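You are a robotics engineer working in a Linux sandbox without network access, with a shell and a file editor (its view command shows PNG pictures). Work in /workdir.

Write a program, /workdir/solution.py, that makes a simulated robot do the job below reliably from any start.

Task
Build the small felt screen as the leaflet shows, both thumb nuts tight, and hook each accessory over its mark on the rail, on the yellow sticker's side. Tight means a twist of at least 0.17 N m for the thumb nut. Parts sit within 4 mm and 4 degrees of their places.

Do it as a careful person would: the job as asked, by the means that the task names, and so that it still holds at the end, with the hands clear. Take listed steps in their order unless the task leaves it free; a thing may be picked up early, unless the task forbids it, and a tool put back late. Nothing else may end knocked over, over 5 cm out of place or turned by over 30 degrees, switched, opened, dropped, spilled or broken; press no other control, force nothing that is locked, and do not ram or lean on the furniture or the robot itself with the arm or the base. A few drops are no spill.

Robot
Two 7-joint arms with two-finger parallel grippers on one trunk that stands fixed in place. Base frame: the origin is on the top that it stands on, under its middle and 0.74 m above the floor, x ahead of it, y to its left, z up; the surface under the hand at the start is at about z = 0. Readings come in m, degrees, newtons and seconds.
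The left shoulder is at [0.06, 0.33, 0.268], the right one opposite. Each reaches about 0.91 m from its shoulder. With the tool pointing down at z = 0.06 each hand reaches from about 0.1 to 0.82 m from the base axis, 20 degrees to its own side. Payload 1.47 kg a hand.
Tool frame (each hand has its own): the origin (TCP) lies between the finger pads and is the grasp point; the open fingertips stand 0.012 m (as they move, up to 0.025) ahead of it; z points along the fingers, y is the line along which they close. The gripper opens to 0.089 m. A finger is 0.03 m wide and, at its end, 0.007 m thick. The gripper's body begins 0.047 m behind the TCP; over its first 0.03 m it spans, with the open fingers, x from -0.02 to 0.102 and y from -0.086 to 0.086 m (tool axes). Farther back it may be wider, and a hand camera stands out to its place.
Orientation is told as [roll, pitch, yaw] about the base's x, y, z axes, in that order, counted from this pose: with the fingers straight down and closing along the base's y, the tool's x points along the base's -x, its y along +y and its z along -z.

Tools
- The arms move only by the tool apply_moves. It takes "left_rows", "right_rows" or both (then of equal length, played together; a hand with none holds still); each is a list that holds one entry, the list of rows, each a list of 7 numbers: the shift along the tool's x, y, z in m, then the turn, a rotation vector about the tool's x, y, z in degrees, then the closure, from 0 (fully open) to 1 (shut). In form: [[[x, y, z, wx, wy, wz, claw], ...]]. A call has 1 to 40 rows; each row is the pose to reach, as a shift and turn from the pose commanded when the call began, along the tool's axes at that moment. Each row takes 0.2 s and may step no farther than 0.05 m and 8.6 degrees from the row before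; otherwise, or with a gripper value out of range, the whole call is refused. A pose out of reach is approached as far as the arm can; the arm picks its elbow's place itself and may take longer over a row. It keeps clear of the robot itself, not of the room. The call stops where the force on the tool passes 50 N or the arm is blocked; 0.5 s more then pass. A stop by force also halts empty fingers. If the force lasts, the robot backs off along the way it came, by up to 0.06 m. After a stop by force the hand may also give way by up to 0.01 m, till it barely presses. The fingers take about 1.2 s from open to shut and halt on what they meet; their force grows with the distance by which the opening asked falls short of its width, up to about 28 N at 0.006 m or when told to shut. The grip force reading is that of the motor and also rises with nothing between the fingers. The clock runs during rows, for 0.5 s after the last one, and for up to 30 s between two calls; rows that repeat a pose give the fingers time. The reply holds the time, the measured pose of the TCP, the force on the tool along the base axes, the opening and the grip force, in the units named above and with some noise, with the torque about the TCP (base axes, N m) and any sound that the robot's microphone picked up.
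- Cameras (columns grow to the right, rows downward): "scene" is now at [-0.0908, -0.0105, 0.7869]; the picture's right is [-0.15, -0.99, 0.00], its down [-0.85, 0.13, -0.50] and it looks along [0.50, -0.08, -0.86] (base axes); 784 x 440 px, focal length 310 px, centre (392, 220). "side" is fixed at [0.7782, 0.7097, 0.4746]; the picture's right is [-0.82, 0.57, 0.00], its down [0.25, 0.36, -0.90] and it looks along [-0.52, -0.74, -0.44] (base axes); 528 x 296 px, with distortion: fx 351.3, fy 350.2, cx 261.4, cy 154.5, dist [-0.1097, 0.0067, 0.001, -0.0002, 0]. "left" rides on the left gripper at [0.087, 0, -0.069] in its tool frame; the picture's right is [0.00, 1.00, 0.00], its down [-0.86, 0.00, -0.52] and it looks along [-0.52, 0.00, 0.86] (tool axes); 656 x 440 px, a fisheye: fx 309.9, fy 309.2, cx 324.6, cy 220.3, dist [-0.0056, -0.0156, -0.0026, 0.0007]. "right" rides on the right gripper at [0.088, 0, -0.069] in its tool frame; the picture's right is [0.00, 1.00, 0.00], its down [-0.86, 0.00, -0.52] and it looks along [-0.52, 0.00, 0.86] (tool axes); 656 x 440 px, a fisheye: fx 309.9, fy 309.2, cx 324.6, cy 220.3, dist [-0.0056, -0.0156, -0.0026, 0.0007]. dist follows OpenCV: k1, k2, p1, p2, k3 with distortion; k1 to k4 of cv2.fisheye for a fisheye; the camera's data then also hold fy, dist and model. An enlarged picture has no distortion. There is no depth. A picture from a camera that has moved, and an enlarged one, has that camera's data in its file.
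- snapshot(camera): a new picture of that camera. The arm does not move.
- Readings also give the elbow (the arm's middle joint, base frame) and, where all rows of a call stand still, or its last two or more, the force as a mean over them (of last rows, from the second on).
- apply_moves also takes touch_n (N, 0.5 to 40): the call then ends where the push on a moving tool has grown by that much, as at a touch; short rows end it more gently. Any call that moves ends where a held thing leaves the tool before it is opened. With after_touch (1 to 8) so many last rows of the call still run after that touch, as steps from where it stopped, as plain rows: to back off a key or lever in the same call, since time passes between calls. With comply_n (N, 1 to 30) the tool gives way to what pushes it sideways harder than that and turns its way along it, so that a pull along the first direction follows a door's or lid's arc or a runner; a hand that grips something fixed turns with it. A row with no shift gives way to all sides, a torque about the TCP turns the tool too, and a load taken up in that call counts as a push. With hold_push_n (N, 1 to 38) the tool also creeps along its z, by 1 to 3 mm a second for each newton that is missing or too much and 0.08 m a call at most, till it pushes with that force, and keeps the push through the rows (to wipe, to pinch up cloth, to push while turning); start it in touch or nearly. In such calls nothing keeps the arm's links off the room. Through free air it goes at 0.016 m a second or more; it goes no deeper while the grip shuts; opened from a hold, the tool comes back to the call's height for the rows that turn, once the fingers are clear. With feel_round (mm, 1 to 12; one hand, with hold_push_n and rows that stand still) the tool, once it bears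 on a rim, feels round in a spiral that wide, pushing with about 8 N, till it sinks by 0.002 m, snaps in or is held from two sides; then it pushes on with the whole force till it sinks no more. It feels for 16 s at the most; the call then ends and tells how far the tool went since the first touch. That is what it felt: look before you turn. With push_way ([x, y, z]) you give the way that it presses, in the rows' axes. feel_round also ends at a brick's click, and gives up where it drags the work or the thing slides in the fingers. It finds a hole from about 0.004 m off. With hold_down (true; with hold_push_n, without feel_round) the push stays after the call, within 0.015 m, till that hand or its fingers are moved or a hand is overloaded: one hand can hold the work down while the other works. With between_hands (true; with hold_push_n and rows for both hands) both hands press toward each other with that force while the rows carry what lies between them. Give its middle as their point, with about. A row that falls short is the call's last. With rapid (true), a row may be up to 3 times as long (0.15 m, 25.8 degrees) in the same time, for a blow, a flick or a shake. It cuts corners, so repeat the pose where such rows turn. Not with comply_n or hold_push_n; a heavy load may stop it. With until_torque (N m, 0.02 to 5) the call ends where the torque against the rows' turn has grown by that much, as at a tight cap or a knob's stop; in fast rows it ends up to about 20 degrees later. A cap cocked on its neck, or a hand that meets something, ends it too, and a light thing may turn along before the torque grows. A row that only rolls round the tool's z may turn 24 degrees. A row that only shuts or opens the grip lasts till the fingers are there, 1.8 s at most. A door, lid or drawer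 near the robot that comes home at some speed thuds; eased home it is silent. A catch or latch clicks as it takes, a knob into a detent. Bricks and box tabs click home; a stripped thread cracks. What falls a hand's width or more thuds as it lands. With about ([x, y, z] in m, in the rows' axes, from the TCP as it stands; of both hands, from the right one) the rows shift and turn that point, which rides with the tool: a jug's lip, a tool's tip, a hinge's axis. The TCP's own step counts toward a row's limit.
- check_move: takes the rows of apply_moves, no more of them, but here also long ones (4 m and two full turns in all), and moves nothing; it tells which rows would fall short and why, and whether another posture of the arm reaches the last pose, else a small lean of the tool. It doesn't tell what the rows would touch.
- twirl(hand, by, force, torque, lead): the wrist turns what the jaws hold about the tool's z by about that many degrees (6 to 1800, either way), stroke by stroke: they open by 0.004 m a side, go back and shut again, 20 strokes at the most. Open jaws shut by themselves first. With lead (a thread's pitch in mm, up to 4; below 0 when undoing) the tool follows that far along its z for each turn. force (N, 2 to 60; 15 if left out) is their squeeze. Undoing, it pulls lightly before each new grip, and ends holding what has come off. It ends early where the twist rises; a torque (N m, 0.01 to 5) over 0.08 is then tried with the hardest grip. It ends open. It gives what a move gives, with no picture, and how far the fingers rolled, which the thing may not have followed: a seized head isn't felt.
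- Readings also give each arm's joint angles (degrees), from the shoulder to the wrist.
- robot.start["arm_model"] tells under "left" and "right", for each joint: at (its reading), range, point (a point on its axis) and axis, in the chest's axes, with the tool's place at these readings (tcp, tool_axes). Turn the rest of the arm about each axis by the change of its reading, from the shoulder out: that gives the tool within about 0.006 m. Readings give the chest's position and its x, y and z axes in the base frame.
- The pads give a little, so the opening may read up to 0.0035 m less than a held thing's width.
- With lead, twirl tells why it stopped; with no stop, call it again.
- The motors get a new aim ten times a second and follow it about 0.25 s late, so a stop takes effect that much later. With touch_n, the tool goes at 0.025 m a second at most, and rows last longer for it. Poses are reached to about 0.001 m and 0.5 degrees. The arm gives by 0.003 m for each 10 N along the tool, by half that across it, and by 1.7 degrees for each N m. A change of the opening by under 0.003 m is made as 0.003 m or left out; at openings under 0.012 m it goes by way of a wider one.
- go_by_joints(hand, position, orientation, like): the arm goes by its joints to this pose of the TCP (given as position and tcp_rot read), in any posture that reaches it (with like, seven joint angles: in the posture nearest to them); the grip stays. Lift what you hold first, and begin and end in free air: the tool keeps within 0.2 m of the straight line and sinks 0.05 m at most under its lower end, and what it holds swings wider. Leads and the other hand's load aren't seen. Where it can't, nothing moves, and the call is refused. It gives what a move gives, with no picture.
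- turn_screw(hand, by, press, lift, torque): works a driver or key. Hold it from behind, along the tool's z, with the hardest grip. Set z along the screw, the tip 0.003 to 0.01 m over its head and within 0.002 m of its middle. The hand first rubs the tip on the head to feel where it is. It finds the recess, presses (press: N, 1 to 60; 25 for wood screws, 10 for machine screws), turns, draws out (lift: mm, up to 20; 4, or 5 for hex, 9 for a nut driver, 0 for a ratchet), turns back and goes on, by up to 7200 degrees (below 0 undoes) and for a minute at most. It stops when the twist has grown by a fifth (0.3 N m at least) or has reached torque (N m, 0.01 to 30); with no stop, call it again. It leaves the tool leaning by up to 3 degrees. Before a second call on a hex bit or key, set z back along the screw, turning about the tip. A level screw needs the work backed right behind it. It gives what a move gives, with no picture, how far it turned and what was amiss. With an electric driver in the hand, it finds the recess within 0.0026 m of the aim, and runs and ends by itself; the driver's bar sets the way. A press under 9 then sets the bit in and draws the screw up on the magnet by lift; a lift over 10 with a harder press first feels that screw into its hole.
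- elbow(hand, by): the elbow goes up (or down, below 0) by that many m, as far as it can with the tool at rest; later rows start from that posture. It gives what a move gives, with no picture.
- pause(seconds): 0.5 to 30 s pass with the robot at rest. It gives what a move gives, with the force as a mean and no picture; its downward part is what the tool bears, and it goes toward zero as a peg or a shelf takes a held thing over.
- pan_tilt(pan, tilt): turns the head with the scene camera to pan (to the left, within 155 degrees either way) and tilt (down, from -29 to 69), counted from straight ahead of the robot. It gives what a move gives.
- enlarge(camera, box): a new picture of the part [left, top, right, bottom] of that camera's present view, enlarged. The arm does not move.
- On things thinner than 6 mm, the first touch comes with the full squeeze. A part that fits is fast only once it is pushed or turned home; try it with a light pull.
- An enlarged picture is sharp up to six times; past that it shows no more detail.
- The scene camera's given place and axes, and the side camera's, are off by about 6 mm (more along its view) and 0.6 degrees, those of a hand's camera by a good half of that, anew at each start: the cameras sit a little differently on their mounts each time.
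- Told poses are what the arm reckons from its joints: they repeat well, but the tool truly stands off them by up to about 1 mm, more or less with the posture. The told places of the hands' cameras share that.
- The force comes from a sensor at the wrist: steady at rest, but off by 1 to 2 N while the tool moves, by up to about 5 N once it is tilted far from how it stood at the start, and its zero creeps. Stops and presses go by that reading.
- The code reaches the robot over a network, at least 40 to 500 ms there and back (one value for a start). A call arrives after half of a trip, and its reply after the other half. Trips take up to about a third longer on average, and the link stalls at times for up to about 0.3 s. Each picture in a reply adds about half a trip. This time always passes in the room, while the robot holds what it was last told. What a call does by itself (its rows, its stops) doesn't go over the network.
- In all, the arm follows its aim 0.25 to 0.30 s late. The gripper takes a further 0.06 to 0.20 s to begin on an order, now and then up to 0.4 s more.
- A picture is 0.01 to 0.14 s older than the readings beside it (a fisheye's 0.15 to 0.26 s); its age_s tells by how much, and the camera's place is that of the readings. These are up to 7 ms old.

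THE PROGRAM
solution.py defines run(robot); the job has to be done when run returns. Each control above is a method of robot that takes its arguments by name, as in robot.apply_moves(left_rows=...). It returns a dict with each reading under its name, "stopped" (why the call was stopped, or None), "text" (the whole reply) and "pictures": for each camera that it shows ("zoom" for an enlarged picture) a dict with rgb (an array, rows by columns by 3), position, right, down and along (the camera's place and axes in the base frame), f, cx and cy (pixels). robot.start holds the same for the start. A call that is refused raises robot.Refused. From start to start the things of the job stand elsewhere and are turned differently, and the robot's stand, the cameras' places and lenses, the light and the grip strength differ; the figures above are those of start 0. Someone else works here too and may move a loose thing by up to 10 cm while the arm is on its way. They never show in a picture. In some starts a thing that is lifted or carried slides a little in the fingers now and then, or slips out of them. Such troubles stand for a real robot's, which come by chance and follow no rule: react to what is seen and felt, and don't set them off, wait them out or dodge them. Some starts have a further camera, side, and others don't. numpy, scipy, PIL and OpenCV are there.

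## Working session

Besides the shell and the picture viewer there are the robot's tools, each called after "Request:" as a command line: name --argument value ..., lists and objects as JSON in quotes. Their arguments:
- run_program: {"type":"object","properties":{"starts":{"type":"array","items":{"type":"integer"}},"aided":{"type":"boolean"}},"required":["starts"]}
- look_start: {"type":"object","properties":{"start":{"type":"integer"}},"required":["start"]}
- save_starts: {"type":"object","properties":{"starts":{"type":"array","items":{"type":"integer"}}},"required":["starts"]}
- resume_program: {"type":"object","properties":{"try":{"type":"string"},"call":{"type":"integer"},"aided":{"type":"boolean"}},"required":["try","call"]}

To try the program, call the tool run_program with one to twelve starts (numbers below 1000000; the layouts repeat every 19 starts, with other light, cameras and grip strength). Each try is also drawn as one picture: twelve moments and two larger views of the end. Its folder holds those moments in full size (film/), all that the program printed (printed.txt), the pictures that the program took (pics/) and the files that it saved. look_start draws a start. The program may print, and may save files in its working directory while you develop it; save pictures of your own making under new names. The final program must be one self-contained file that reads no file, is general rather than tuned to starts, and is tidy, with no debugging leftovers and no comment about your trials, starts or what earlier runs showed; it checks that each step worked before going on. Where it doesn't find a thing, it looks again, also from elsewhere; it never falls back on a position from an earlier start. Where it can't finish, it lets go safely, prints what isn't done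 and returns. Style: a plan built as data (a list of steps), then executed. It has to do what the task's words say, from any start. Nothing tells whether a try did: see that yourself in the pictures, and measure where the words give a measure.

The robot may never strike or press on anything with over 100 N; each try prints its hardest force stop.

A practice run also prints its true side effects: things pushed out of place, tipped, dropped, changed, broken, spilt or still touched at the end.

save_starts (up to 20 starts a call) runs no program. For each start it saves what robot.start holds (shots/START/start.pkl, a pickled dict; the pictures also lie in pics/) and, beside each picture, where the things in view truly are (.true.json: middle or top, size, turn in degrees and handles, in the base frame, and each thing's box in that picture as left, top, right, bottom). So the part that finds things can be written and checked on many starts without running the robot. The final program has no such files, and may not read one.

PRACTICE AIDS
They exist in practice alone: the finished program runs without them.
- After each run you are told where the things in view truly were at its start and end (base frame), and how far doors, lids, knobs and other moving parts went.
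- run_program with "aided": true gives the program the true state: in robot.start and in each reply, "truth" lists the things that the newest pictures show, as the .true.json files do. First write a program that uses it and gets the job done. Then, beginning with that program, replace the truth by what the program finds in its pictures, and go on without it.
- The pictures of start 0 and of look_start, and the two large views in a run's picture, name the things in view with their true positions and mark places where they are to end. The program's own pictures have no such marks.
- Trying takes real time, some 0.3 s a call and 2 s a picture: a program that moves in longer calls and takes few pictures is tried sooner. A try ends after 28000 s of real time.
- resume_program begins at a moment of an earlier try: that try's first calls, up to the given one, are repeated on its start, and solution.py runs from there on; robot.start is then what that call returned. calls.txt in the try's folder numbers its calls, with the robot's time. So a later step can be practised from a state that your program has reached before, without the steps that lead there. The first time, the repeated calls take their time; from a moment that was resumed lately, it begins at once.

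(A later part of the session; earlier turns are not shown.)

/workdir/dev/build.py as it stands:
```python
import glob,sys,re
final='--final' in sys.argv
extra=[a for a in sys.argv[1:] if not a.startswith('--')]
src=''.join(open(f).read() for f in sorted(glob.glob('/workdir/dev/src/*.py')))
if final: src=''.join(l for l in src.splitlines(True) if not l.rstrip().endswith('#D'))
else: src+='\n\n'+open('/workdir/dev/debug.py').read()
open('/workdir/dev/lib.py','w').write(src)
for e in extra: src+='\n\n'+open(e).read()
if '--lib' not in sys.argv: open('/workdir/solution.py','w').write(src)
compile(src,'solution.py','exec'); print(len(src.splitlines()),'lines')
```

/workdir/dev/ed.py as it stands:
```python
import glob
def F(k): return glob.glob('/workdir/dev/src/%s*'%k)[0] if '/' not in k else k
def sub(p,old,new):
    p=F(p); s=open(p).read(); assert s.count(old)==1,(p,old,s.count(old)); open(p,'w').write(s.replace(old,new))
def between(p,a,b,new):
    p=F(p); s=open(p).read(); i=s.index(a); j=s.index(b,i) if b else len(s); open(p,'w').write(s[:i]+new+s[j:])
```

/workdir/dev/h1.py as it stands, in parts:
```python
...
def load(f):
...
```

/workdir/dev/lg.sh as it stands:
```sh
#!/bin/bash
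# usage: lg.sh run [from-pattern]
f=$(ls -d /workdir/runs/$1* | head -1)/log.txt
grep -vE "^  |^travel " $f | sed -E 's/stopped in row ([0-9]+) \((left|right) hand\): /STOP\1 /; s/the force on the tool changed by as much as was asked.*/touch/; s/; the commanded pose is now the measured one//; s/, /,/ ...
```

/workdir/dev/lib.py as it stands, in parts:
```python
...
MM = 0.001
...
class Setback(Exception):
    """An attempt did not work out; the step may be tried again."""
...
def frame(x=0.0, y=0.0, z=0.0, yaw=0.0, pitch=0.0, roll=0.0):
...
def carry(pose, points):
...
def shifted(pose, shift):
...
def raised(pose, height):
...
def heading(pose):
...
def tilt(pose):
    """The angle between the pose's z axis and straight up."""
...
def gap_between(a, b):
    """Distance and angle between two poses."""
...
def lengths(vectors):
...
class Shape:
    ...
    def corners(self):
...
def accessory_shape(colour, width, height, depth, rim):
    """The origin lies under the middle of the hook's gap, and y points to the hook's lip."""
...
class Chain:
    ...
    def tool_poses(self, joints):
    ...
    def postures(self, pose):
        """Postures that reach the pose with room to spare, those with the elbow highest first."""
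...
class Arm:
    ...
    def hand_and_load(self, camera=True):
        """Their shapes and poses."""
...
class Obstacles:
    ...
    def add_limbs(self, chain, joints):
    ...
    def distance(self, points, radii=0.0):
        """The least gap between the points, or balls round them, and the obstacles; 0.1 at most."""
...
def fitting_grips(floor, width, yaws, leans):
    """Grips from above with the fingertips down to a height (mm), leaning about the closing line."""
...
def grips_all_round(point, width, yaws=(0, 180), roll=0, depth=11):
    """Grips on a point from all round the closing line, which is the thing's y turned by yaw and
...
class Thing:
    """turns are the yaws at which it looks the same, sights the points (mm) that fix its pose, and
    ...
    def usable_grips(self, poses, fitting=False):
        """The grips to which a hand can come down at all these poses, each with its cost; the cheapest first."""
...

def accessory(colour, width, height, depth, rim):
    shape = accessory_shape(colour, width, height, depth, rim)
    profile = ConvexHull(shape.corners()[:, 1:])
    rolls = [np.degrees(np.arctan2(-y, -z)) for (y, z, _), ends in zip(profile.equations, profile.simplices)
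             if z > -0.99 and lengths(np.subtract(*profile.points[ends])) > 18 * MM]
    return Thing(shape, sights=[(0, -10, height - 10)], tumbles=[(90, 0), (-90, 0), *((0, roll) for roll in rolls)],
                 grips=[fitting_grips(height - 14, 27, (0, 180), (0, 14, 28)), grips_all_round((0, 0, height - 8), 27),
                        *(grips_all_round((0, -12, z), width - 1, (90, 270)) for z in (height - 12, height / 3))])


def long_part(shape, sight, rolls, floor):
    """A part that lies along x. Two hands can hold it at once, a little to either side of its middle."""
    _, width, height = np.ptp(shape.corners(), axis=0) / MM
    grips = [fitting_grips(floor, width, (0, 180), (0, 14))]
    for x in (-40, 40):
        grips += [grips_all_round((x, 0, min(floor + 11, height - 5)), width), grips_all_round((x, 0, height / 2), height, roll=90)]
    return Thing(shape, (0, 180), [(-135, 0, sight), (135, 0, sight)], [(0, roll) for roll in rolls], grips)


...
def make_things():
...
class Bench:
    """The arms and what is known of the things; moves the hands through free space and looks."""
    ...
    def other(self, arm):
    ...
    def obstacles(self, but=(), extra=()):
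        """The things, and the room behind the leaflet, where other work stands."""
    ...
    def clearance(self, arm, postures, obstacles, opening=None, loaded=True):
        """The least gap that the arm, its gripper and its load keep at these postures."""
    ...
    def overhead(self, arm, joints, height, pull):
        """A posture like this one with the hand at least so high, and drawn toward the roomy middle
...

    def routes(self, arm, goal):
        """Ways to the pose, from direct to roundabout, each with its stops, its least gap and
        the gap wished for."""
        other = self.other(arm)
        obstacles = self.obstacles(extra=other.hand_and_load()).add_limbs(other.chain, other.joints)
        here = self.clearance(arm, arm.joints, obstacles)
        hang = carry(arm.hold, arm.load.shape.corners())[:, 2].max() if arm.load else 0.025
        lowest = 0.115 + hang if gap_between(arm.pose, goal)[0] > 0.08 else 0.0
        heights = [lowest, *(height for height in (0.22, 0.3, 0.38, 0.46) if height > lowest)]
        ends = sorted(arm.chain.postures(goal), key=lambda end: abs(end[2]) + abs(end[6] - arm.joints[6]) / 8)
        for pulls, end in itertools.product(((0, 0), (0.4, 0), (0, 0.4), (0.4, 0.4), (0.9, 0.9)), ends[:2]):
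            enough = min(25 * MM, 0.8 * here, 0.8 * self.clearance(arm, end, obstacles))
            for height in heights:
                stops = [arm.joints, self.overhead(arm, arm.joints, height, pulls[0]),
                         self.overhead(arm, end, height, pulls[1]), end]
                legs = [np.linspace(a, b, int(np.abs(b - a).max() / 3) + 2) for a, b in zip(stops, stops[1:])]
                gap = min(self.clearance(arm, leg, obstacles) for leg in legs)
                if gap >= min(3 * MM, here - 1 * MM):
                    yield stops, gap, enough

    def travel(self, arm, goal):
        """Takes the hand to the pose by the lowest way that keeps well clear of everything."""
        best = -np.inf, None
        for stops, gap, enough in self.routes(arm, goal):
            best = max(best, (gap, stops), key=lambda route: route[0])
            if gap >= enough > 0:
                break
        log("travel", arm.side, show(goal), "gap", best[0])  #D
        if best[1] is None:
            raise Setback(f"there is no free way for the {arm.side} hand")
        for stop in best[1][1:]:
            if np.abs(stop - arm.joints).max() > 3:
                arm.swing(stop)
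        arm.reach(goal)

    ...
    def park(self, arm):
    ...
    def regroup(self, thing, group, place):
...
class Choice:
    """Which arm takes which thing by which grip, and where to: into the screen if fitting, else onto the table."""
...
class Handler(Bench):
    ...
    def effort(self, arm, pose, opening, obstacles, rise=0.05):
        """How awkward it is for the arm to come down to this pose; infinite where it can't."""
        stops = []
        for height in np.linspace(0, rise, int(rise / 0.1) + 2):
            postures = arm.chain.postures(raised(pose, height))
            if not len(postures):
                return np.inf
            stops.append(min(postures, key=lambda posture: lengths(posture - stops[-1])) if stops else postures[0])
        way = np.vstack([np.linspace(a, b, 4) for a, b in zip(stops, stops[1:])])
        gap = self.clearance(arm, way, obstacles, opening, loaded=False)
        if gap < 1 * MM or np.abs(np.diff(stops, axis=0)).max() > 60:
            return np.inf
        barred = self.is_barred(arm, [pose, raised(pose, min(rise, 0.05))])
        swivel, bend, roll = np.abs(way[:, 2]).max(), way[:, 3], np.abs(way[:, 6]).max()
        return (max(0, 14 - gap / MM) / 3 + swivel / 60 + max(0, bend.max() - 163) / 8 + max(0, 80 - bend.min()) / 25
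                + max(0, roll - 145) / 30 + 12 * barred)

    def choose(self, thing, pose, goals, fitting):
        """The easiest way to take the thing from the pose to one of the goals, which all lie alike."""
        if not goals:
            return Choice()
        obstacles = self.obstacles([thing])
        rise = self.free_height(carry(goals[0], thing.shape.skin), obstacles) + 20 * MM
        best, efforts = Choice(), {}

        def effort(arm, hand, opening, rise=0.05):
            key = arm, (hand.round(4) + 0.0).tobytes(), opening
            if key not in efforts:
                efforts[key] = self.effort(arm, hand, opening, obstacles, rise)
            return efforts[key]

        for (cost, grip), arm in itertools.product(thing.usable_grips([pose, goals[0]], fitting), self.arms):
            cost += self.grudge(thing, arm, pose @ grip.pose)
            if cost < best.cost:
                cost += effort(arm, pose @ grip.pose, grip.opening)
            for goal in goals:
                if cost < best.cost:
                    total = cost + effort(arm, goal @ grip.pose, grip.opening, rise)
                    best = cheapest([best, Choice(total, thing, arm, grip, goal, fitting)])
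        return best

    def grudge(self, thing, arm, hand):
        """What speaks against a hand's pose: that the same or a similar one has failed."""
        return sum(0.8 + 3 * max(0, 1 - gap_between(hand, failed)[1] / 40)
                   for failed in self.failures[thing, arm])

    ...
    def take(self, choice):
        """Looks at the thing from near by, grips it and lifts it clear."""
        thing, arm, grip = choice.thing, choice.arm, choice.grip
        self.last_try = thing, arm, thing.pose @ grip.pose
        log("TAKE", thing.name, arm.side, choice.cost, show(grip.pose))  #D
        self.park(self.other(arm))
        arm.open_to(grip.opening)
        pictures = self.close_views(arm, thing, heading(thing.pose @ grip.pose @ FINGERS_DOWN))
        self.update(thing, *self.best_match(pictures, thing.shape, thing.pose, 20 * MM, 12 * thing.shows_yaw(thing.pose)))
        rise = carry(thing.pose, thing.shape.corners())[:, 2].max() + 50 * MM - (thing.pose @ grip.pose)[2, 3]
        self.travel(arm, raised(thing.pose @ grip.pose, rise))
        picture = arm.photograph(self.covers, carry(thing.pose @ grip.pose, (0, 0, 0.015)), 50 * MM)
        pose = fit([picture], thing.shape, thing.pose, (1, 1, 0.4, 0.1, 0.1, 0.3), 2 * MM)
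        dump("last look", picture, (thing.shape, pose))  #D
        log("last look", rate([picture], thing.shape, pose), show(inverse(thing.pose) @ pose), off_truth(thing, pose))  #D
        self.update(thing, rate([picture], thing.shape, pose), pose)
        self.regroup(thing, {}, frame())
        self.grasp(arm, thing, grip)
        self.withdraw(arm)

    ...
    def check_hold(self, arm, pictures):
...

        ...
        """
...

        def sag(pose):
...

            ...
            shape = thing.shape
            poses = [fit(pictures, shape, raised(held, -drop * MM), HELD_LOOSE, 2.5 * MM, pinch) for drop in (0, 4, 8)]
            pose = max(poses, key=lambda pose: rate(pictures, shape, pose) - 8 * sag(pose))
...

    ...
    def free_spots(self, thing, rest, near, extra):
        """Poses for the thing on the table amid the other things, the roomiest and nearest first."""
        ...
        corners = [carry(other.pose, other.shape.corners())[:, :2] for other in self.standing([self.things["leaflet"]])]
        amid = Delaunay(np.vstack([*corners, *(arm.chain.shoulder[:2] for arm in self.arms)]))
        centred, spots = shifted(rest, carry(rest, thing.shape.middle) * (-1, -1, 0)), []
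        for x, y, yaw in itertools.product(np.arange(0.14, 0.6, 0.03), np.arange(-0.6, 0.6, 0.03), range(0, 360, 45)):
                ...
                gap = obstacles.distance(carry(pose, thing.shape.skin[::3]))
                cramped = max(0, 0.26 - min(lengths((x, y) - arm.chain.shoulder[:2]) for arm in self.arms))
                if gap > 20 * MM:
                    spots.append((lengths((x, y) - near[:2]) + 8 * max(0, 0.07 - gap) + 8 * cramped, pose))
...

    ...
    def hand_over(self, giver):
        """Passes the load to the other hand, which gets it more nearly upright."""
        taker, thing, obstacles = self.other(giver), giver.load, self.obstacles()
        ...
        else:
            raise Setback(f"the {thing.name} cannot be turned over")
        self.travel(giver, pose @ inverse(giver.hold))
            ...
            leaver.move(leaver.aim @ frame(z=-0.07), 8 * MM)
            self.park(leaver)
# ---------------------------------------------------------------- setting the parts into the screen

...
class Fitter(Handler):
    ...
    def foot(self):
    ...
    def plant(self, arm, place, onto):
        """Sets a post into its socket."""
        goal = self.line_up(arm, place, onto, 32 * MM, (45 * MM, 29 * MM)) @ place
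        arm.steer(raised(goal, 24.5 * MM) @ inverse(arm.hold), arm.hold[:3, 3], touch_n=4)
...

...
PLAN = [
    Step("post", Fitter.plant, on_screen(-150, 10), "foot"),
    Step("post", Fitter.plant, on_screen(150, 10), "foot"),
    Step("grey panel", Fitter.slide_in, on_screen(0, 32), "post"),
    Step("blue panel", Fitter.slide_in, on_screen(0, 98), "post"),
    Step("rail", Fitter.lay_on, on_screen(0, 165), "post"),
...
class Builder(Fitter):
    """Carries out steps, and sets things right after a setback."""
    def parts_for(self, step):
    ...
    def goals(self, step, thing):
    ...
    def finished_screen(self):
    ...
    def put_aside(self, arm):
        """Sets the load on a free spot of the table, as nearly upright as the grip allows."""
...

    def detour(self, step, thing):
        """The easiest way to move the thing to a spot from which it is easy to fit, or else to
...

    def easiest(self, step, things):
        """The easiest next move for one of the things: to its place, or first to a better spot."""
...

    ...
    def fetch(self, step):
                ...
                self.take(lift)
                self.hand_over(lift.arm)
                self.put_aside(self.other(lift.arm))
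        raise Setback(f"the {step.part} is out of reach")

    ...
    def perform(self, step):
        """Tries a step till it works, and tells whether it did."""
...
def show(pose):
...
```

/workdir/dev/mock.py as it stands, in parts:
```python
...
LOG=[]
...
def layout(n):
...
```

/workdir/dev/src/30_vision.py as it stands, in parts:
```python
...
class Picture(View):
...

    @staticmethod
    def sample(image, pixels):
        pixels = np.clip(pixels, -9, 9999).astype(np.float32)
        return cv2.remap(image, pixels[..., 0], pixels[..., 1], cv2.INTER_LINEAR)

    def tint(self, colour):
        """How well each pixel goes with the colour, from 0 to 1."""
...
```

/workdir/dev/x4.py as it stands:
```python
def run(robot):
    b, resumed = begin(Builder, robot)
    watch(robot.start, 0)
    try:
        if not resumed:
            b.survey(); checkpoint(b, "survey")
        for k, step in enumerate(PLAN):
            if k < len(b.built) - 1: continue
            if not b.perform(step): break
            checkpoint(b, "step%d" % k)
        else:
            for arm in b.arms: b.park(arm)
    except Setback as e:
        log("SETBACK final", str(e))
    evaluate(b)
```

```bash
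cd /workdir && dev/lg.sh 032_start3 "SLIPPED" 200 | grep -v "^match" | head -30; ls runs/032_start3 | tail -40 | grep inspect | tr '\n' ' '; grep -n -B2 -A3 "sticks" runs/032_start3/log.txt | cut -c1-200; dev/lg.sh 032_start3 "TAKE grey" 200 | head -24
```

```text
SLIPPED headset hook after 22.4 s (277.2 -128.7 149.8 | -0.20 -0.28 -93.56) from (284.8 -129.2 108.5 | -0.04 -0.02 -94.34)
SETBACK headset hook at +96 mm along the foot the headset hook slipped out of the fingers
 TRUE headset hook [159,-225,13,-124,90] call 1391
recognise headset hook [0.12,0.12,0.12,0.09,0.07,0.12,0.21,0.2]
INSPECT1 headset hook 0.21 (150.8 -232.5 61.0 | 134.82 0.00 148.30) OFF true-est -3.0 -2.4 4.9 tilt 90/134.8
recognise headset hook [0.29,0.11,0.11,0.27,0.09,0.2,0.16,0.21,0.18,0.12]
INSPECT2 headset hook 0.29 (234.4 -184.4 61.1 | 134.81 0.01 -77.34) OFF true-est 23.1 48.1 55.9 tilt 90/134.8
pick out headset hook 0.16 (198.2 -243.5 13.0 | -44.50 90.00 147.01)
recognise headset hook [0.6,0.07,0.16,0.23,0.09,0.1,0.19]
INSPECT1 headset hook 0.6 (198.6 -242.3 12.3 | -138.11 89.98 52.77) true-est -0.7 -0.3 -0.9 tilt 90/90.0
recognise headset hook [0.72,0.12,0.21,0.11,0.21,0.11,0.2,0.62,0.13,0.13]
INSPECT2 headset hook 0.72 (199.4 -242.3 13.1 | -99.32 89.95 92.14) true-est 0.1 -0.7 -0.4 tilt 90/90.0
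SETBACK headset hook at +96 mm along the foot the headset hook is out of reach
SETBACK headset hook at +96 mm along the foot the headset hook is out of reach
SETBACK headset hook at +96 mm along the foot the headset hook is out of reach
SETBACK headset hook at +96 mm along the foot the headset hook is out of reach
SETBACK headset hook at +96 mm along the foot the headset hook is out of reach
SETBACK headset hook at +96 mm along the foot the headset hook is out of reach
EVAL 9/11 post 1,0,0 y-1 t0; post -0,-1,0 y-1 t0; grey 0,-0,0 y0 t0; blue 0,-0,0 y0 t0; rail -1,0,0 y0 t0; cup -1,2,-0 y0 t4; pocket -1,2,0 y0 t3; BAD dish -460,101,-128 y-109 t0; BAD hook 104,-96,-13
dbg_223_inspect.jpg dbg_224_inspect.jpg dbg_232_inspect.jpg dbg_247_inspect.jpg dbg_248_inspect.jpg 490- TRUE grey felt panel [293, -32, 67, -94, 1] call 349
491-hold 1.0 (-0.0 0.3 -0.0 | -0.07 0.00 0.17) sag 0.0 off true-est -1.1 -0.1 -4.3 tilt 1/0.5
492:SETBACK grey panel at +0 mm along the foot the grey panel sticks
493-  apply_moves left  (292.6 -32.0 270.9 | 179.70 0.20 -94.50) [-0.4, -0.1, -0.2] 0.0065 
494-travel left (292.3 -33.9 274.3 | 179.54 0.15 -94.58) gap 0.0216
495-  go_by_joints left  (292.1 -33.9 274.5 | 179.70 0.20 -94.50) [-0.5, 0.0, -0.5] 0.0065 
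TAKE grey panel left 0.55 (0.0 0.0 63.0 | 180.00 0.00 -0.00)
match 0.93 (304.6 -293.8 11.9 | 0.00 -0.10 -1.32) moved (0.9 0.2 -0.3 | -0.01 -0.01 0.09)
last look 0.96 (-0.0 0.1 0.1 | -0.00 -0.00 0.10) true-est 0.4 -0.3 -0.1 tilt 0/0.1
 TRUE grey felt panel [337,-117,245,-95,0] call 324
hold 0.8 (0.0 0.2 0.0 | -0.04 -0.01 0.01) sag 0.0 true-est 0.6 -0.2 0.2 tilt 0/0.1
screen 0.8 (-0.3 0.1 0.0 | -0.04 0.05 -0.09) z -0.36
site (0.0 0.0 -0.0 | 0.23 -0.02 0.01)
perch (1.0 -0.9 0.4 | -0.43 -0.01 0.29) [-0.6,-0.5,0.9] True
peck [0,0] at [-0.65,-1.44,-3.73] 0.06 [0.07,-0.03,0.03]
peck [0,0] at [0.32,-0.28,-4.65] 0.01 [0.04,0.03,0.03]
home (-0.9 0.3 6.7 | 0.20 0.50 -0.11) [-0.1,-0.3,1.4] True
 TRUE grey felt panel [293,-32,67,-94,1] call 349
hold 1.0 (-0.0 0.3 -0.0 | -0.07 0.00 0.17) sag 0.0 off true-est -1.1 -0.1 -4.3 tilt 1/0.5
SETBACK grey panel at +0 mm along the foot the grey panel sticks
 TRUE grey felt panel [337,-117,241,-94,1] call 357
hold 0.86 (0.0 0.0 0.0 | -0.01 -0.01 -0.10) sag 0.0 off true-est -0.4 0.2 -5.0 tilt 1/0.2
screen 0.8 (0.2 -0.4 0.2 | 0.02 -0.04 0.02) z -0.19
site (0.0 0.1 -0.0 | 0.25 -0.03 0.01)
NOTE perch (-0.9 0.8 6.4 | -0.27 0.60 -0.05) [-0.1,0.1,1.8] True
peck [0,0] at [-0.41,0.49,-4.98] -0.33 [0.05,-0.03,0.02]
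peck [0,0] at [-0.4,-0.14,-4.57] -0.42 [0.06,0.02,0.04]
home (-1.0 0.7 -1.2 | 0.20 0.50 -0.05) [-0.1,-0.6,1.6] True
 TRUE grey felt panel [292,-33,65,-94,0] call 389
screen 0.77 (-0.3 0.1 0.2 | 0.00 0.02 -0.05) z 0.0284
```

```bash
cd /workdir && grep -H "SLIPPED\|slipped" runs/*/log.txt | grep -v SETBACK | cut -c1-170; grep -l CHECKPOINT runs/*/log.txt | wc -l; grep -H "NOTE slide\|NOTE perch" runs/0{24,25,26,28,31,32}*/log.txt | sed 's/runs.//; s/.log.txt:NOTE//' | cut -c1-125
```

```text
runs/022_start4/log.txt:SLIPPED pen cup (246.1 -130.7 210.5 | -0.24 -0.12 119.78) from (287.3 279.5 0.0 | 0.06 -0.02 117.68)
runs/024_start8/log.txt:SLIPPED first post after 2.2 s (262.3 -336.7 51.2 | -0.03 -0.02 58.87) from (262.2 -337.8 11.7 | -0.03 -0.02 58.87)
runs/026_start17/log.txt:SLIPPED card pocket after 1.9 s (216.2 15.1 27.8 | -0.00 0.10 174.44) from (216.0 15.4 0.1 | -0.00 -0.00 174.44)
runs/026_start17/log.txt:SLIPPED clip dish after 3.8 s (198.2 429.9 143.3 | -1.22 0.68 175.60) from (168.0 413.8 0.1 | 0.02 -0.01 175.76)
runs/032_start3/log.txt:SLIPPED headset hook after 22.4 s (277.2 -128.7 149.8 | -0.20 -0.28 -93.56) from (284.8 -129.2 108.5 | -0.04 -0.02 -94.34)
39
024_start10 slide clip dish 14.2 (-2.1 -0.2 -3.2 | 0.28 -0.01 -0.05) OFF true-est 3.6 -0.4 3.6 tilt 0/0.3
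024_start5 perch (-0.4 0.8 6.2 | 0.35 0.13 0.04) [-0.3, -0.3, 0.2] True
024_start5 perch (-0.1 -0.8 2.4 | 0.02 0.02 0.07) [0.3, -0.3, -1.7] True
024_start7 slide first post 12.1 (0.6 -1.2 -3.2 | -0.25 -0.42 0.02) true-est 1.3 0.1 0.3 tilt 0/0.4
024_start7 perch (0.4 -0.2 3.3 | -0.29 -0.00 0.15) [-0.6, -0.5, 0.6] True
024_start7 slide rail 14.6 (-0.1 0.2 -2.8 | -0.10 -0.40 0.37) true-est 0.9 0.1 -1.1 tilt 0/0.5
024_start8 perch (0.1 0.3 3.5 | 0.17 -0.09 0.13) [-0.2, -0.3, -0.1] True
024_start8 slide card pocket 7.5 (1.6 0.7 -6.6 | 0.42 -1.20 0.27) true-est 0.3 -1.1 0.5 tilt 0/1.1
026_start11 slide first post 11.6 (3.5 -0.3 -4.5 | 0.22 -1.61 0.28) OFF true-est -0.2 -0.3 -6.3 tilt 0/1.6
026_start11 slide first post 15.4 (-2.8 0.1 -7.5 | 0.05 1.61 -0.11) true-est 0.4 -0.7 0.7 tilt 2/1.8
026_start11 perch (0.3 0.4 11.3 | 0.13 0.29 0.17) [0.0, 0.0, 1.2] True
026_start11 slide clip dish 14.1 (-0.8 0.2 -6.6 | 0.38 1.37 -0.26) true-est 1.4 -0.2 -1.0 tilt 0/1.4
026_start13 slide clip dish 12.6 (-0.1 -0.1 -4.1 | -0.09 -0.10 0.11) OFF true-est -0.9 -0.0 4.3 tilt 1/0.4
026_start16 perch (0.3 0.0 7.4 | -0.15 -0.00 -0.07) [-0.4, 0.2, 0.4] True
026_start16 perch (0.3 0.4 7.0 | 0.14 0.28 -0.13) [-0.6, -0.1, 0.8] True
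026_start16 slide card pocket 17.0 (1.1 0.1 -3.8 | -0.01 -0.61 0.22) OFF true-est -1.6 0.4 3.9 tilt 0/0.7
026_start16 slide pen cup 13.8 (2.3 0.7 -8.7 | 0.44 -2.03 0.19) true-est 1.5 -1.1 1.8 tilt 0/1.6
026_start16 slide headset hook 12.1 (-0.6 1.2 -7.8 | 0.62 0.51 -0.71) true-est -0.3 1.9 -2.1 tilt 7/1.1
026_start17 perch (0.3 -0.6 4.4 | -0.41 -0.02 0.16) [-0.6, 0.2, 0.2] True
026_start17 slide clip dish 15.8 (2.2 0.0 -4.2 | 0.11 -1.93 -0.10) true-est -1.1 0.0 0.8 tilt 3/1.9
026_start18 slide card pocket 13.0 (0.0 0.4 -5.7 | 0.44 -0.27 -0.05) true-est 1.0 -0.4 0.4 tilt 0/0.4
026_start18 slide pen cup 13.1 (0.9 0.4 -6.2 | 0.21 -1.48 0.22) true-est 1.4 0.0 1.9 tilt 0/1.8
026_start18 slide clip dish 17.0 (1.5 -0.1 -2.7 | 0.12 -1.24 0.44) true-est -1.5 0.6 2.4 tilt 0/1.1
026_start9 slide pen cup 16.3 (0.3 0.2 -7.1 | 0.01 -0.93 0.66) true-est 1.0 -0.5 2.3 tilt 1/0.9
028_start15 slide second post 12.6 (3.0 -0.5 -5.8 | -0.21 -0.16 0.98) OFF true-est -2.9 0.1 7.3 tilt 0/0.4
028_start4 perch (-0.5 -0.6 4.1 | 0.18 0.02 -0.20) [1.0, -0.3, 0.3] True
031_start12 perch (0.1 0.0 10.3 | 0.33 -0.02 -0.04) [0.2, -0.3, 0.3] True
031_start15 perch (1.3 0.4 -3.1 | -0.06 -1.17 -0.39) [-0.8, 1.5, 4.0] False
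031_start4 perch (0.3 -0.8 3.9 | -0.15 0.00 -0.06) [0.5, -0.1, 1.0] True
031_start4 perch (2.2 -0.8 -2.6 | -0.28 -1.11 0.23) [0.5, -0.7, 4.7] False
031_start4 perch (1.0 -0.6 -2.2 | -0.28 -0.82 0.17) [0.6, -0.3, 2.6] True
031_start4 perch (-0.3 0.9 6.6 | 0.22 0.17 -0.17) [0.7, -0.4, 0.7] True
032_start12 slide second post 13.7 (-0.5 3.8 -5.6 | 1.82 -0.31 -0.01) OFF true-est 0.2 0.1 -6.7 tilt 1/1.9
032_start12 slide second post 23.7 (0.1 -2.9 -7.3 | -1.84 -0.08 0.06) true-est 0.0 -0.1 0.8 tilt 2/1.8
032_start12 perch (0.5 -0.8 2.3 | 0.11 -0.12 -0.32) [-0.3, 0.5, 0.6] True
032_start12 perch (-0.8 0.0 2.3 | -0.21 0.11 0.07) [0.3, -0.1, -1.7] True
032_start12 slide card pocket 19.4 (-0.4 -0.1 -5.1 | 0.02 0.27 0.13) true-est -0.0 0.0 0.7 tilt 0/0.6
032_start3 slide first post 16.8 (0.1 -0.3 -5.2 | 0.02 0.24 0.06) true-est 0.0 0.1 0.3 tilt 0/0.3
032_start3 perch (-0.9 0.8 6.4 | -0.27 0.60 -0.05) [-0.1, 0.1, 1.8] True
032_start3 slide headset hook 17.4 (0.9 -0.4 -5.9 | -0.26 -0.41 -0.44) true-est -0.4 0.8 0.1 tilt 0/0.5
032_start4 perch (-0.2 -0.0 5.2 | 0.30 -0.02 -0.26) [0.7, -0.2, 0.5] True
032_start4 slide headset hook 10.0 (1.8 0.3 -4.0 | 0.28 -0.71 0.07) true-est -0.1 0.1 -1.4 tilt 1/0.6
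```

```bash
cd /workdir/dev && cat > e1.py <<'E'
from ed import *
between('45','def accessory(','def long_part(','''def accessory(colour, width, height, depth, rim):
    shape = accessory_shape(colour, width, height, depth, rim)
    profile = ConvexHull(shape.corners()[:, 1:])
    rolls = [np.degrees(np.arctan2(-y, -z)) for (y, z, _), ends in zip(profile.equations, profile.simplices)
             if z > -0.99 and lengths(np.subtract(*profile.points[ends])) > 18 * MM]
    body, thickness = -12 - depth / 2, rim or 5.5
    grips = [fitting_grips(max(height - 24, rim + 2.5), 27, (0, 180), (0, 14, 28)),
             grips_all_round((0, 0, height - 8), 27),
             grips_all_round((0, -12, height - 12), width - 2, (90, 270)),
             grips_all_round((0, body, thickness / 2), width - 1, (90, 270)),
             grips_all_round((0, body, max(rim / 2, 10)), depth + 3.4),
             grips_all_round((0, body - 2, thickness / 2), thickness, roll=90)]
    return Thing(shape, sights=[(0, -10, height - 10)], grips=grips,
                 tumbles=[(90, 0), (-90, 0), *((0, roll) for roll in rolls)])


''')
sub('60','''        """Passes the load to the other hand, which gets it more nearly upright."""''',
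'''        """Passes the load to the other hand if that gets it more nearly upright. Gives the arm that has it."""''')
sub('60','''            raise Setback(f"the {thing.name} cannot be turned over")''','''            return giver''')
sub('60','''            self.park(leaver)''','''            self.park(leaver)
        return taker''')
sub('70','''                self.hand_over(lift.arm)
                self.put_aside(self.other(lift.arm))
''','''                self.put_aside(self.hand_over(lift.arm))
''')
sub('60','for drop in (0, 4, 8)]','for drop in (0, 4, 8, 12)]')
sub('70','(45 * MM, 29 * MM)','(50 * MM, 33 * MM)')
E
python3 e1.py && python3 build.py x4.py && cat > m3.py <<'E'
"""mock drop test: m3.py first count [steps]"""
from mock import *
def prebuild(b,k):
    for step in PLAN[:k]:
        th=b.parts_for(step)[0]; b.regroup(th,b.built,step.place); th.pose=b.foot@step.place
def drop(seed,steps=range(11)):
    rng=np.random.default_rng(seed); n=seed%19; LOG.clear(); t=time.process_time()
    b=layout(n); k=int(rng.choice(steps)); prebuild(b,k); step=PLAN[k]; th=b.parts_for(step)[0]
    for a in b.arms: b.park(a)
    b.regroup(th,{},frame()); ob=b.obstacles([th]); home=th.pose[:2,3]
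    while True:
        s=rng.uniform(); xy=home*(1-s)+s*(b.foot@step.place)[:2,3]+rng.normal(0,.05,2)
        ri=rng.integers(len(th.rests)); rest=th.rests[ri]
        pose=frame(*xy,0,rng.uniform(0,360))@shifted(rest,carry(rest,th.shape.middle)*(-1,-1,0))
        pts=carry(pose,th.shape.skin)
        if ob.distance(pts)>.002 and pts[:,0].min()>0 and min(lengths(pts[:,:2]-c).min() for c in ((.06,.33),(.06,-.33),(0,0)))>.07: break
    th.pose=pose; gap=ob.distance(pts)
    globals()['B']=b,th,step,pose
    ok=b.perform(step)
    takes=[l.split() for l in LOG if l.startswith('TAKE')]
    open('/tmp/drop_%d.txt'%seed,'w').write('\n'.join(LOG))
    why=[l.split('foot ')[-1][:50] for l in LOG if l.startswith('SETBACK')]
    return ok,'%d L%d %s rest%d t%d at %s gap %d %s %2.0fs takes %d meet %d %s'%(seed,n,step.part,ri,tilt(pose),(xy*1e3).astype(int),gap*1e3,'ok' if ok else 'FAIL',time.process_time()-t,len(takes),sum(l.startswith('meeting') for l in LOG),why[:2])
def job(a): return drop(*a)
if __name__=='__main__':
    from multiprocessing import Pool
    os.chdir('/tmp'); a,c=int(sys.argv[1]),int(sys.argv[2]); steps=[int(x) for x in sys.argv[3:]] or range(11); good=0
    for ok,o in Pool(2).imap(job,[(s,steps) for s in range(a,a+c)]):
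        good+=ok
        if not ok or "['" in o: print(o,flush=True)
    print(good,'of',c)
E
sed -i 's/^Arm.photograph=.*/Arm.photograph=lambda *a,**k:None/' mock.py; timeout 570 python3 m3.py 0 60 7 8 9 10
```

```text
2189 lines
7 L7 clip dish rest6 t180 at [308 174] gap 6 FAIL 17s takes 7 meet 0 ['there is no free way for the right hand', 'there is no free way for the left hand']
10 L10 clip dish rest6 t180 at [378 157] gap 100 FAIL 128s takes 42 meet 0 ['the clip dish is out of reach', 'the clip dish is out of reach']
13 L13 clip dish rest6 t180 at [207 173] gap 34 FAIL 126s takes 42 meet 0 ['the clip dish is out of reach', 'the clip dish is out of reach']
15 L15 clip dish rest4 t89 at [ 200 -276] gap 21 FAIL 18s takes 7 meet 0 ['there is no free way for the right hand', 'there is no free way for the right hand']
22 L3 clip dish rest2 t89 at [305 248] gap 73 FAIL 101s takes 32 meet 0 ['the clip dish is out of reach', 'the clip dish is out of reach']
24 L5 pen cup rest5 t156 at [448 230] gap 55 ok 10s takes 5 meet 0 ['there is no free way for the right hand']
32 L13 clip dish rest5 t145 at [245 244] gap 62 FAIL 127s takes 42 meet 0 ['the clip dish is out of reach', 'the clip dish is out of reach']
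37 L18 card pocket rest4 t89 at [238  73] gap 35 ok 40s takes 8 meet 0 ['there is no free way for the right hand', 'there is no free way for the left hand']
50 L12 clip dish rest3 t89 at [223 261] gap 66 FAIL 129s takes 42 meet 0 ['the clip dish is out of reach', 'the clip dish is out of reach']
53 L15 clip dish rest6 t180 at [ 173 -157] gap 37 FAIL 150s takes 42 meet 0 ['the clip dish is out of reach', 'the clip dish is out of reach']
55 L17 clip dish rest0 t0 at [305 269] gap 28 ok  3s takes 1 meet 0 ['there is no free way for the right hand']
52 of 60/workdir/dev/lib.py:1962: UserWarning: Gimbal lock detected. Setting third angle to zero since it is not possible to uniquely determine all angles.
  self.take(lift)
/workdir/dev/lib.py:1962: UserWarning: Gimbal lock detected. Setting third angle to zero since it is not possible to uniquely determine all angles.
  self.take(lift)
```

```bash
cd /workdir/dev && python3 -W ignore - <<'E'
from mock import *
T=make_things()
for n in ('clip dish','pen cup','card pocket','headset hook'):
    th=T[n]; R=th.rests; print(n,[show(r)[-22:] for r in R])
    for i,a in enumerate(R): print('  ',i,int(tilt(a)),[len(th.usable_grips([a,b])) for b in R])
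E
grep -E "TAKE|set down" /tmp/drop_10.txt | head -5;  grep -E "TAKE|set down" /tmp/drop_22.txt | head -4; grep -B4 -m1 SETBACK /tmp/drop_55.txt | cut -c1-150;  grep -B3 -m2 SETBACK /tmp/drop_15.txt | cut -c1-150
```

```text
clip dish [' 0.0 | 0.00 0.00 0.00)', '.7 | -56.31 0.00 0.00)', '.0 | -0.00 90.00 0.00)', '.0 | 0.00 -90.00 0.00)', '0.9 | 90.00 0.00 0.00)', '.2 | 145.15 0.00 0.00)', '0 | -180.00 0.00 0.00)']
   0 0 [56, 15, 5, 5, 7, 0, 0]
   1 56 [15, 30, 0, 0, 0, 0, 0]
   2 89 [5, 0, 40, 0, 0, 0, 4]
   3 89 [5, 0, 0, 40, 0, 0, 4]
   4 89 [7, 0, 0, 0, 34, 17, 7]
   5 145 [0, 0, 0, 0, 17, 28, 19]
   6 180 [0, 0, 4, 4, 7, 19, 46]
pen cup [' 0.0 | 0.00 0.00 0.00)', '.0 | -72.47 0.00 0.00)', '.0 | -0.00 90.00 0.00)', '.0 | 0.00 -90.00 0.00)', '4.9 | 90.00 0.00 0.00)', '.7 | 156.50 0.00 0.00)', '0 | -180.00 0.00 0.00)']
   0 0 [62, 13, 6, 6, 7, 0, 0]
   1 72 [13, 32, 0, 0, 0, 0, 2]
   2 89 [6, 0, 37, 0, 0, 0, 5]
   3 89 [6, 0, 0, 37, 0, 0, 5]
   4 89 [7, 0, 0, 0, 30, 13, 8]
   5 156 [0, 0, 0, 0, 13, 23, 18]
   6 180 [0, 2, 5, 5, 8, 18, 40]
card pocket [' 0.0 | 0.00 0.00 0.00)', '.5 | -64.80 0.00 0.00)', '.0 | -0.00 90.00 0.00)', '.0 | 0.00 -90.00 0.00)', '4.9 | 90.00 0.00 0.00)', '.7 | 138.28 0.00 0.00)', '0 | -180.00 0.00 0.00)']
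   0 0 [62, 14, 6, 6, 8, 0, 0]
   1 64 [14, 29, 0, 0, 0, 0, 0]
   2 89 [6, 0, 40, 0, 0, 0, 5]
   3 89 [6, 0, 0, 40, 0, 0, 5]
   4 89 [8, 0, 0, 0, 32, 17, 7]
   5 138 [0, 0, 0, 0, 17, 29, 19]
   6 180 [0, 0, 5, 5, 7, 19, 48]
headset hook [' 0.0 | 0.00 0.00 0.00)', '.7 | -66.80 0.00 0.00)', '.0 | -0.00 90.00 0.00)', '.0 | 0.00 -90.00 0.00)', '1.9 | 90.00 0.00 0.00)', '.0 | 134.82 0.00 0.00)', '0 | -180.00 0.00 0.00)']
   0 0 [46, 7, 5, 5, 6, 0, 0]
   1 66 [7, 28, 0, 0, 0, 0, 1]
   2 89 [5, 0, 42, 0, 0, 0, 4]
   3 89 [5, 0, 0, 42, 0, 0, 4]
   4 89 [6, 0, 0, 0, 33, 20, 8]
   5 134 [0, 0, 0, 0, 20, 30, 19]
   6 180 [0, 1, 4, 4, 8, 19, 45]
TAKE clip dish left 7.762 (-8.3 -35.5 1.7 | 0.00 -45.00 180.00)
set down clip dish (6.0 0.0 -0.0 | 0.00 0.00 0.00) [0.0, 0.0, 0.0]
TAKE clip dish right 0.429 (-14.0 0.0 45.0 | -0.00 90.00 0.00)
set down clip dish (6.0 -0.0 0.0 | 0.00 0.00 0.00) [0.0, 0.0, 0.0]
TAKE clip dish right 0.429 (-14.0 0.0 45.0 | -0.00 90.00 0.00)
TAKE clip dish right 0.429 (-14.0 0.0 45.0 | -0.00 90.00 0.00)
set down clip dish (6.0 0.0 -0.0 | 0.00 0.00 0.00) [0.0, 0.0, 0.0]
TAKE clip dish right 0.429 (-14.0 0.0 45.0 | -0.00 90.00 0.00)
set down clip dish (6.0 0.0 0.0 | -0.00 0.00 0.00) [0.0, 0.0, 0.0]
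  apply_moves right {'touch_n': 6} (283.9 258.6 57.1 | -180.00 14.00 122.40) [0.0, 0.0, 0.0] 0.04 
  apply_moves right  (283.9 258.6 57.1 | 180.00 14.00 122.40) [0.0, 0.0, 0.0] 0.027 
  apply_moves right  (283.9 258.6 87.1 | 180.00 14.00 122.40) [0.0, 0.0, 0.0] 0.027 
travel right (330.7 4.8 256.1 | 180.00 14.00 -88.00) gap -inf
SETBACK clip dish at +32 mm along the foot there is no free way for the right hand
  go_by_joints right  (201.4 -265.3 177.0 | 180.00 18.00 -19.22) [0.0, 0.0, 0.0] 0.059 
  apply_moves right  (201.4 -265.3 177.0 | 180.00 18.00 -19.22) [0.0, 0.0, 0.0] 0.059 
travel right (190.2 -255.7 124.4 | -180.00 -45.00 -64.22) gap -inf
SETBACK clip dish at +32 mm along the foot there is no free way for the right hand
--
  go_by_joints right  (196.6 -253.5 177.0 | 180.00 18.00 70.78) [0.0, 0.0, 0.0] 0.059 
  apply_moves right  (196.6 -253.5 177.0 | 180.00 18.00 70.78) [0.0, 0.0, 0.0] 0.059 
travel right (190.2 -255.7 124.4 | 180.00 45.00 115.78) gap -inf
SETBACK clip dish at +32 mm along the foot there is no free way for the right hand
```

```bash
cd /workdir/dev && cat > m4.py <<'E'
import m3,m1,sys
from m1 import *
Bench.travel=orig
class Stop(Exception): pass
def boom(s,step): raise Stop
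Builder.perform=boom
try: m3.drop(int(sys.argv[1]),[int(x) for x in sys.argv[2:]] or [7,8,9,10])
except Stop: pass
b,th,step,pose=m3.B; ob=b.obstacles([th]); print(th.name,show(pose))
if __name__=='__main__':
  for cost,g in th.usable_grips([pose,th.rests[0]]):
    print(show(g.pose),'w',g.width,'cost %.1f'%cost,'lean %d/%d'%(180-tilt(pose@g.pose),180-tilt(g.pose)))
    for a in b.arms:
        ps=a.chain.postures(pose@g.pose); print('     ',a.side,b.effort(a,pose@g.pose,g.opening,ob),len(ps) and (ps[0].round(),why(b,a,ps[:1],g.opening,[th])))
  sp=b.free_spots(th,frame(),(th.pose+b.foot@step.place)[:3,3]/2,b.finished_screen())[:120:3]
  print([(int(s[0,3]*1e3),int(s[1,3]*1e3),int(heading(s)),round(b.choose(th,s,b.goals(step,th),True).cost,1)) for s in sp[:16]])
E
python3 -W ignore m4.py 22 | cut -c1-700
```

```text
clip dish (325.2 219.3 24.0 | -165.36 90.00 0.00)
(-5.2 0.0 58.6 | 180.00 28.00 180.00) w 0.027 cost 3.2 lean 61/28
      right inf (array([ 89.,  56.,   0.,  81., -61.,  79., 137.]), [('body3/L', -100), ('all', -100), ('body2/L', -77)])
      left inf 0
(-9.9 0.0 54.9 | 180.00 45.00 180.00) w 0.027 cost 3.6 lean 44/45
      right inf (array([ 84.,  47.,   0.,  89., -51.,  64., 129.]), [('body3/L', -109), ('all', -109), ('body4/L', -60)])
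      left inf 0
(-7.0 0.0 57.1 | 180.00 30.00 180.00) w 0.027 cost 3.6 lean 59/30
      right inf (array([ 88.,  54.,   0.,  82., -60.,  77., 136.]), [('body3/L', -108), ('all', -108), ('body2/L', -76)])
      left inf 0
(-12.1 0.0 52.0 | 180.00 -60.00 -0.00) w 0.027 cost 3.6 lean 30/59
      right inf (array([ 78.,  41.,   0.,  93., -38.,  54., -62.]), [('body3/L', -59), ('all', -59), ('body4/L', -29)])
      left inf 0
(-12.0 0.0 57.0 | 180.00 -45.00 -0.00) w 0.027 cost 4.1 lean 44/45
      right inf (array([ 84.,  46.,   0.,  89., -51.,  65., -51.]), [('body3/L', -110), ('all', -110), ('body4/L', -63)])
      left inf 0
[(140, 36, 180, inf), (140, 53, 0, np.float64(3.4)), (140, 113, 0, np.float64(1.8)), (140, -53, 180, np.float64(1.5)), (266, 240, 89, np.float64(1.3)), (156, 43, -135, np.float64(1.3)), (163, 0, -90, np.float64(1.3)), (156, 13, -135, np.float64(1.3)), (290, 216, 180, np.float64(1.3)), (156, 73, -135, np.float64(1.3)), (156, -16, -135, np.float64(1.3)), (306, 223, -135, np.float64(1.3)), (123, 13, 135, np.float64(4.1)), (163, -59, -90, np.float64(1.3)), (290, 263, 0, np.float64(1.3)), (123, 106, 45, np.float64(2.3))]
```

```bash
cd /workdir/dev && cat > e1.py <<'E'
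from ed import *
between('70','    def detour(','    def easiest(','''    def is_handy(self, step, thing, spot, grips):
        """Whether it is easy to fit the thing from the spot or, if it lies there, to take it by one of the grips."""
        if tilt(spot) < 1:
            return self.choose(thing, spot, self.goals(step, thing), True).cost < 4
        obstacles = self.obstacles([thing])
        return any(self.effort(arm, spot @ grip.pose, grip.opening, obstacles) < 2 for grip in grips for arm in self.arms)

    def detour(self, step, thing):
        """The easiest way to move the thing to a handy spot, and as nearly upright as one move allows."""
        middle = (thing.pose + self.foot @ step.place)[:3, 3] / 2
        for rest in thing.rests:
            if tilt(rest) < tilt(thing.pose) + 20 and thing.usable_grips([thing.pose, rest]):
                onward = [grip for better in thing.rests if tilt(better) < tilt(rest) - 30
                          for _, grip in thing.usable_grips([rest, better])[:4]]
                spots = (spot for spot in self.free_spots(thing, rest, middle, self.finished_screen())[:180:3]
                         if self.is_handy(step, thing, spot, onward))
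                choice = self.choose(thing, thing.pose, list(itertools.islice(spots, 12)), False)
                if choice.arm:
                    return choice
        return Choice()

''')
sub('60','''                cramped = max(0, 0.26 - min(lengths((x, y) - arm.chain.shoulder[:2]) for arm in self.arms))
''','''                cramped = max(0, 0.26 - lengths(columns - (x, y)).min())
''')
sub('60','''        amid = Delaunay(np.vstack([*corners, *(arm.chain.shoulder[:2] for arm in self.arms)]))
''','''        columns = np.array([(-0.04, 0), *(arm.chain.shoulder[:2] for arm in self.arms)])
        amid = Delaunay(np.vstack([*corners, columns]))
''')
E
python3 e1.py && python3 build.py x4.py && timeout 570 python3 -W ignore m3.py 0 60 7 8 9 10
```

```text
2198 lines
0 L0 clip dish rest4 t89 at [292 224] gap 30 ok 11s takes 2 meet 0 ['there is no free way for the right hand']
7 L7 clip dish rest6 t180 at [308 174] gap 6 FAIL 22s takes 7 meet 0 ['there is no free way for the right hand', 'there is no free way for the left hand']
15 L15 clip dish rest4 t89 at [ 200 -276] gap 21 FAIL 30s takes 7 meet 0 ['there is no free way for the right hand', 'there is no free way for the right hand']
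37 L18 card pocket rest4 t89 at [238  73] gap 35 ok 44s takes 7 meet 0 ['there is no free way for the left hand', 'there is no free way for the right hand']
55 L17 clip dish rest0 t0 at [305 269] gap 28 ok  4s takes 1 meet 0 ['there is no free way for the right hand']
58 of 60
```

```bash
cd /workdir/dev && cat > m5.py <<'E'
import m3,m1,sys
from m1 import *
try: print(m3.drop(int(sys.argv[1]),[int(x) for x in sys.argv[2:]] or [7,8,9,10]))
except SystemExit: print([l for l in LOG if l.startswith('TAKE')])
E
for s in 0 55 7 15 37; do python3 -W ignore m5.py $s | sed "s/'//g; s/, /,/g" | head -5 | cut -c1-260; done
```

```text
FAIL right (184.5 134.5 89.8 | -180.00 45.00 45.00) [ 78.  25.  -1. 118. -79.  35. 121.] load clip dish
 end [ 67.  47.   0.  75.  16. 101.  19.] [(pen cup,9),(all,9),(first nut,30)]
    0.22 [[(body8/L,-18),(all,-18)],[(body8/L,-19),(all,-19)],[(pen cup,9),(all,9)]]
    0.3 [[(body9/L,-34),(all,-34)],[(body9/L,-32),(all,-32)],[(pen cup,9),(all,9)]]
    0.38 [[(body9/L,-41),(all,-41)],[(body10/L,-27),(all,-27)],[(pen cup,2),(all,2)]]
FAIL right (330.7 4.8 256.1 | 180.00 14.00 -88.00) [ 73.  48.  -0.  69. -11.  73. -45.] load clip dish
 end [ 47. -16.   0. 132.  12.  55. 128.] [(all,20),(rail,20),(card pocket,23)]
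    0.22 [[(body3,24),(all,24)],[(first nut,-4),(all,-4)],[(all,20),(rail,20)]]
    0.3 [[(rail,-5),(all,-5)],[(all,42),(first nut,42)],[(all,20),(rail,20)]]
    0.38 [[(first nut,-1),(all,-1)],[(body0/L,82),(all,82)],[(all,20),(rail,20)]]
FAIL right (319.1 181.5 103.0 | 180.00 30.00 -29.82) [ 66.  18.  -0. 104.   0.  58.  96.] load None
 end [53. 31.  0. 99. 35. 60. 62.] [(rail,2),(all,2),(second post,6)]
    0.22 [[(second nut,43),(all,43)],[(second nut,41),(all,41)],[(second nut,0),(all,0)]]
    0.3 [[(second nut,43),(all,43)],[(body0/L,85),(all,85)],[(second nut,0),(all,0)]]
    0.38 [[(second nut,43),(all,43)],[(body0/L,85),(all,85)],[(second nut,0),(all,0)]]
FAIL right (190.2 -255.7 124.4 | 180.00 45.00 115.78) [ 42. -52.   0. 164.  -9.  84. -26.] load None
 end [ 76. -32.   0. 169. -28.  82. -26.] [(all,-4),(card pocket,18),(clip dish,24)]
    0.22 [[(all,21),(pen cup,39)],[(all,-16),(body0/L,47)],[(all,-15),(card pocket,17)]]
    0.3 [[(all,22),(pen cup,39)],[(all,0),(body0/L,47)],[(all,-5),(card pocket,17)]]
    0.38 [[(all,23),(pen cup,39)],[(all,42),(body0/L,47)],[(all,-4),(card pocket,17)]]
FAIL left (265.8 86.5 108.4 | 180.00 45.00 24.83) [ 56. -26.   0. 154.   0.  52.  81.] load None
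 end [ 27.   5.   0. 138.  36.  73.  30.] [(rail,2),(all,2),(first nut,2)]
    0.22 [[(first nut,46),(all,46)],[(first nut,37),(all,37)],[(rail,-2),(all,-2)]]
    0.3 [[(first nut,46),(all,46)],[(first nut,87),(all,87)],[(rail,-3),(all,-3)]]
    0.38 [[(first nut,46),(all,46)],[(leaflet,100),(leaflet/L,100)],[(rail,-5),(all,-5)]]
```

```bash
cd /workdir/dev && cat > e1.py <<'E'
from ed import *
between('50','    def routes(','    def travel(','''    def gap_along(self, arm, stops, obstacles):
        legs = [np.linspace(a, b, int(np.abs(b - a).max() / 3) + 2) for a, b in zip(stops, stops[1:])]
        return min(self.clearance(arm, leg, obstacles) for leg in legs)

    def sidestep(self, arm, joints, obstacles):
        """A posture a little way off that has more room round it and above it."""
        pose, least = arm.chain.tool_poses(joints)[0], min(5 * MM, self.clearance(arm, joints, obstacles) - 0.5 * MM)
        ways = [frame(yaw=yaw, pitch=-pitch)[:3, 0] for yaw in range(0, 360, 45) for pitch in (10, 55)]
        best = -np.inf, joints
        for way in [-pose[:3, 2], *ways]:
            posture = min(arm.chain.postures(shifted(pose, 0.06 * way)), key=lambda p: lengths(p - joints), default=joints)
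            if np.abs(posture - joints).max() < 40 and self.gap_along(arm, [joints, posture], obstacles) > least:
                room = self.gap_along(arm, [posture, self.overhead(arm, posture, 0.3, 0)], obstacles)
                best = max(best, (room + self.clearance(arm, posture, obstacles), posture), key=lambda step: step[0])
        return best[1]

    def routes(self, arm, goal):
        """Ways to the pose, from direct to roundabout, each with its stops, its least gap and
        the gap wished for."""
        other = self.other(arm)
        obstacles = self.obstacles(extra=other.hand_and_load()).add_limbs(other.chain, other.joints)
        hang = carry(arm.hold, arm.load.shape.corners())[:, 2].max() if arm.load else 0.025
        lowest = 0.115 + hang if gap_between(arm.pose, goal)[0] > 0.08 else 0.0
        heights = [lowest, *(height for height in (0.22, 0.3, 0.38, 0.46) if height > lowest)]
        ends = sorted(arm.chain.postures(goal), key=lambda end: abs(end[2]) + abs(end[6] - arm.joints[6]) / 8)[:2]
        way_out, ways_in = [arm.joints], [[end] for end in ends]
        for _ in range(3):
            for pulls, way_in in itertools.product(((0, 0), (0.4, 0), (0, 0.4), (0.4, 0.4), (0.9, 0.9)), ways_in):
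                tightest = self.clearance(arm, [arm.joints, way_in[-1]], obstacles)
                for height in heights:
                    stops = [*way_out, self.overhead(arm, way_out[-1], height, pulls[0]),
                             self.overhead(arm, way_in[0], height, pulls[1]), *way_in]
                    gap = self.gap_along(arm, stops, obstacles)
                    if gap >= min(3 * MM, max(tightest, min(0, self.clearance(arm, arm.joints, obstacles))) - 1 * MM):
                        yield stops, gap, min(25 * MM, 0.8 * tightest)
            way_out.append(self.sidestep(arm, way_out[-1], obstacles))
            ways_in = [[self.sidestep(arm, way_in[0], obstacles), *way_in] for way_in in ways_in]

''')
sub('60','''                cost += effort(arm, pose @ grip.pose, grip.opening)
''','''                cost += effort(arm, pose @ grip.pose, grip.opening, self.hover_height(thing, pose, grip))
''')
sub('60','def effort(arm, hand, opening, rise=0.05):','def effort(arm, hand, opening, rise):')
sub('60','''    def grudge(''','''    @staticmethod
    def hover_height(thing, pose, grip):
        """How far above its grip the hand is clear of the thing."""
        return carry(pose, thing.shape.corners())[:, 2].max() + 50 * MM - (pose @ grip.pose)[2, 3]

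    def grudge(''')
sub('60','''        rise = carry(thing.pose, thing.shape.corners())[:, 2].max() + 50 * MM - (thing.pose @ grip.pose)[2, 3]
        self.travel(arm, raised(thing.pose @ grip.pose, rise))
''','''        self.travel(arm, raised(thing.pose @ grip.pose, self.hover_height(thing, thing.pose, grip)))
''')
sub('60','[pose, raised(pose, min(rise, 0.05))]','[pose, raised(pose, rise)]')
E
python3 e1.py && python3 build.py x4.py && timeout 570 python3 -W ignore m3.py 0 60 7 8 9 10
```

```text
2220 lines
15 L15 clip dish rest4 t89 at [ 200 -276] gap 21 FAIL 26s takes 0 meet 0 ['the clip dish is out of reach', 'the clip dish is out of reach']
59 of 60
```

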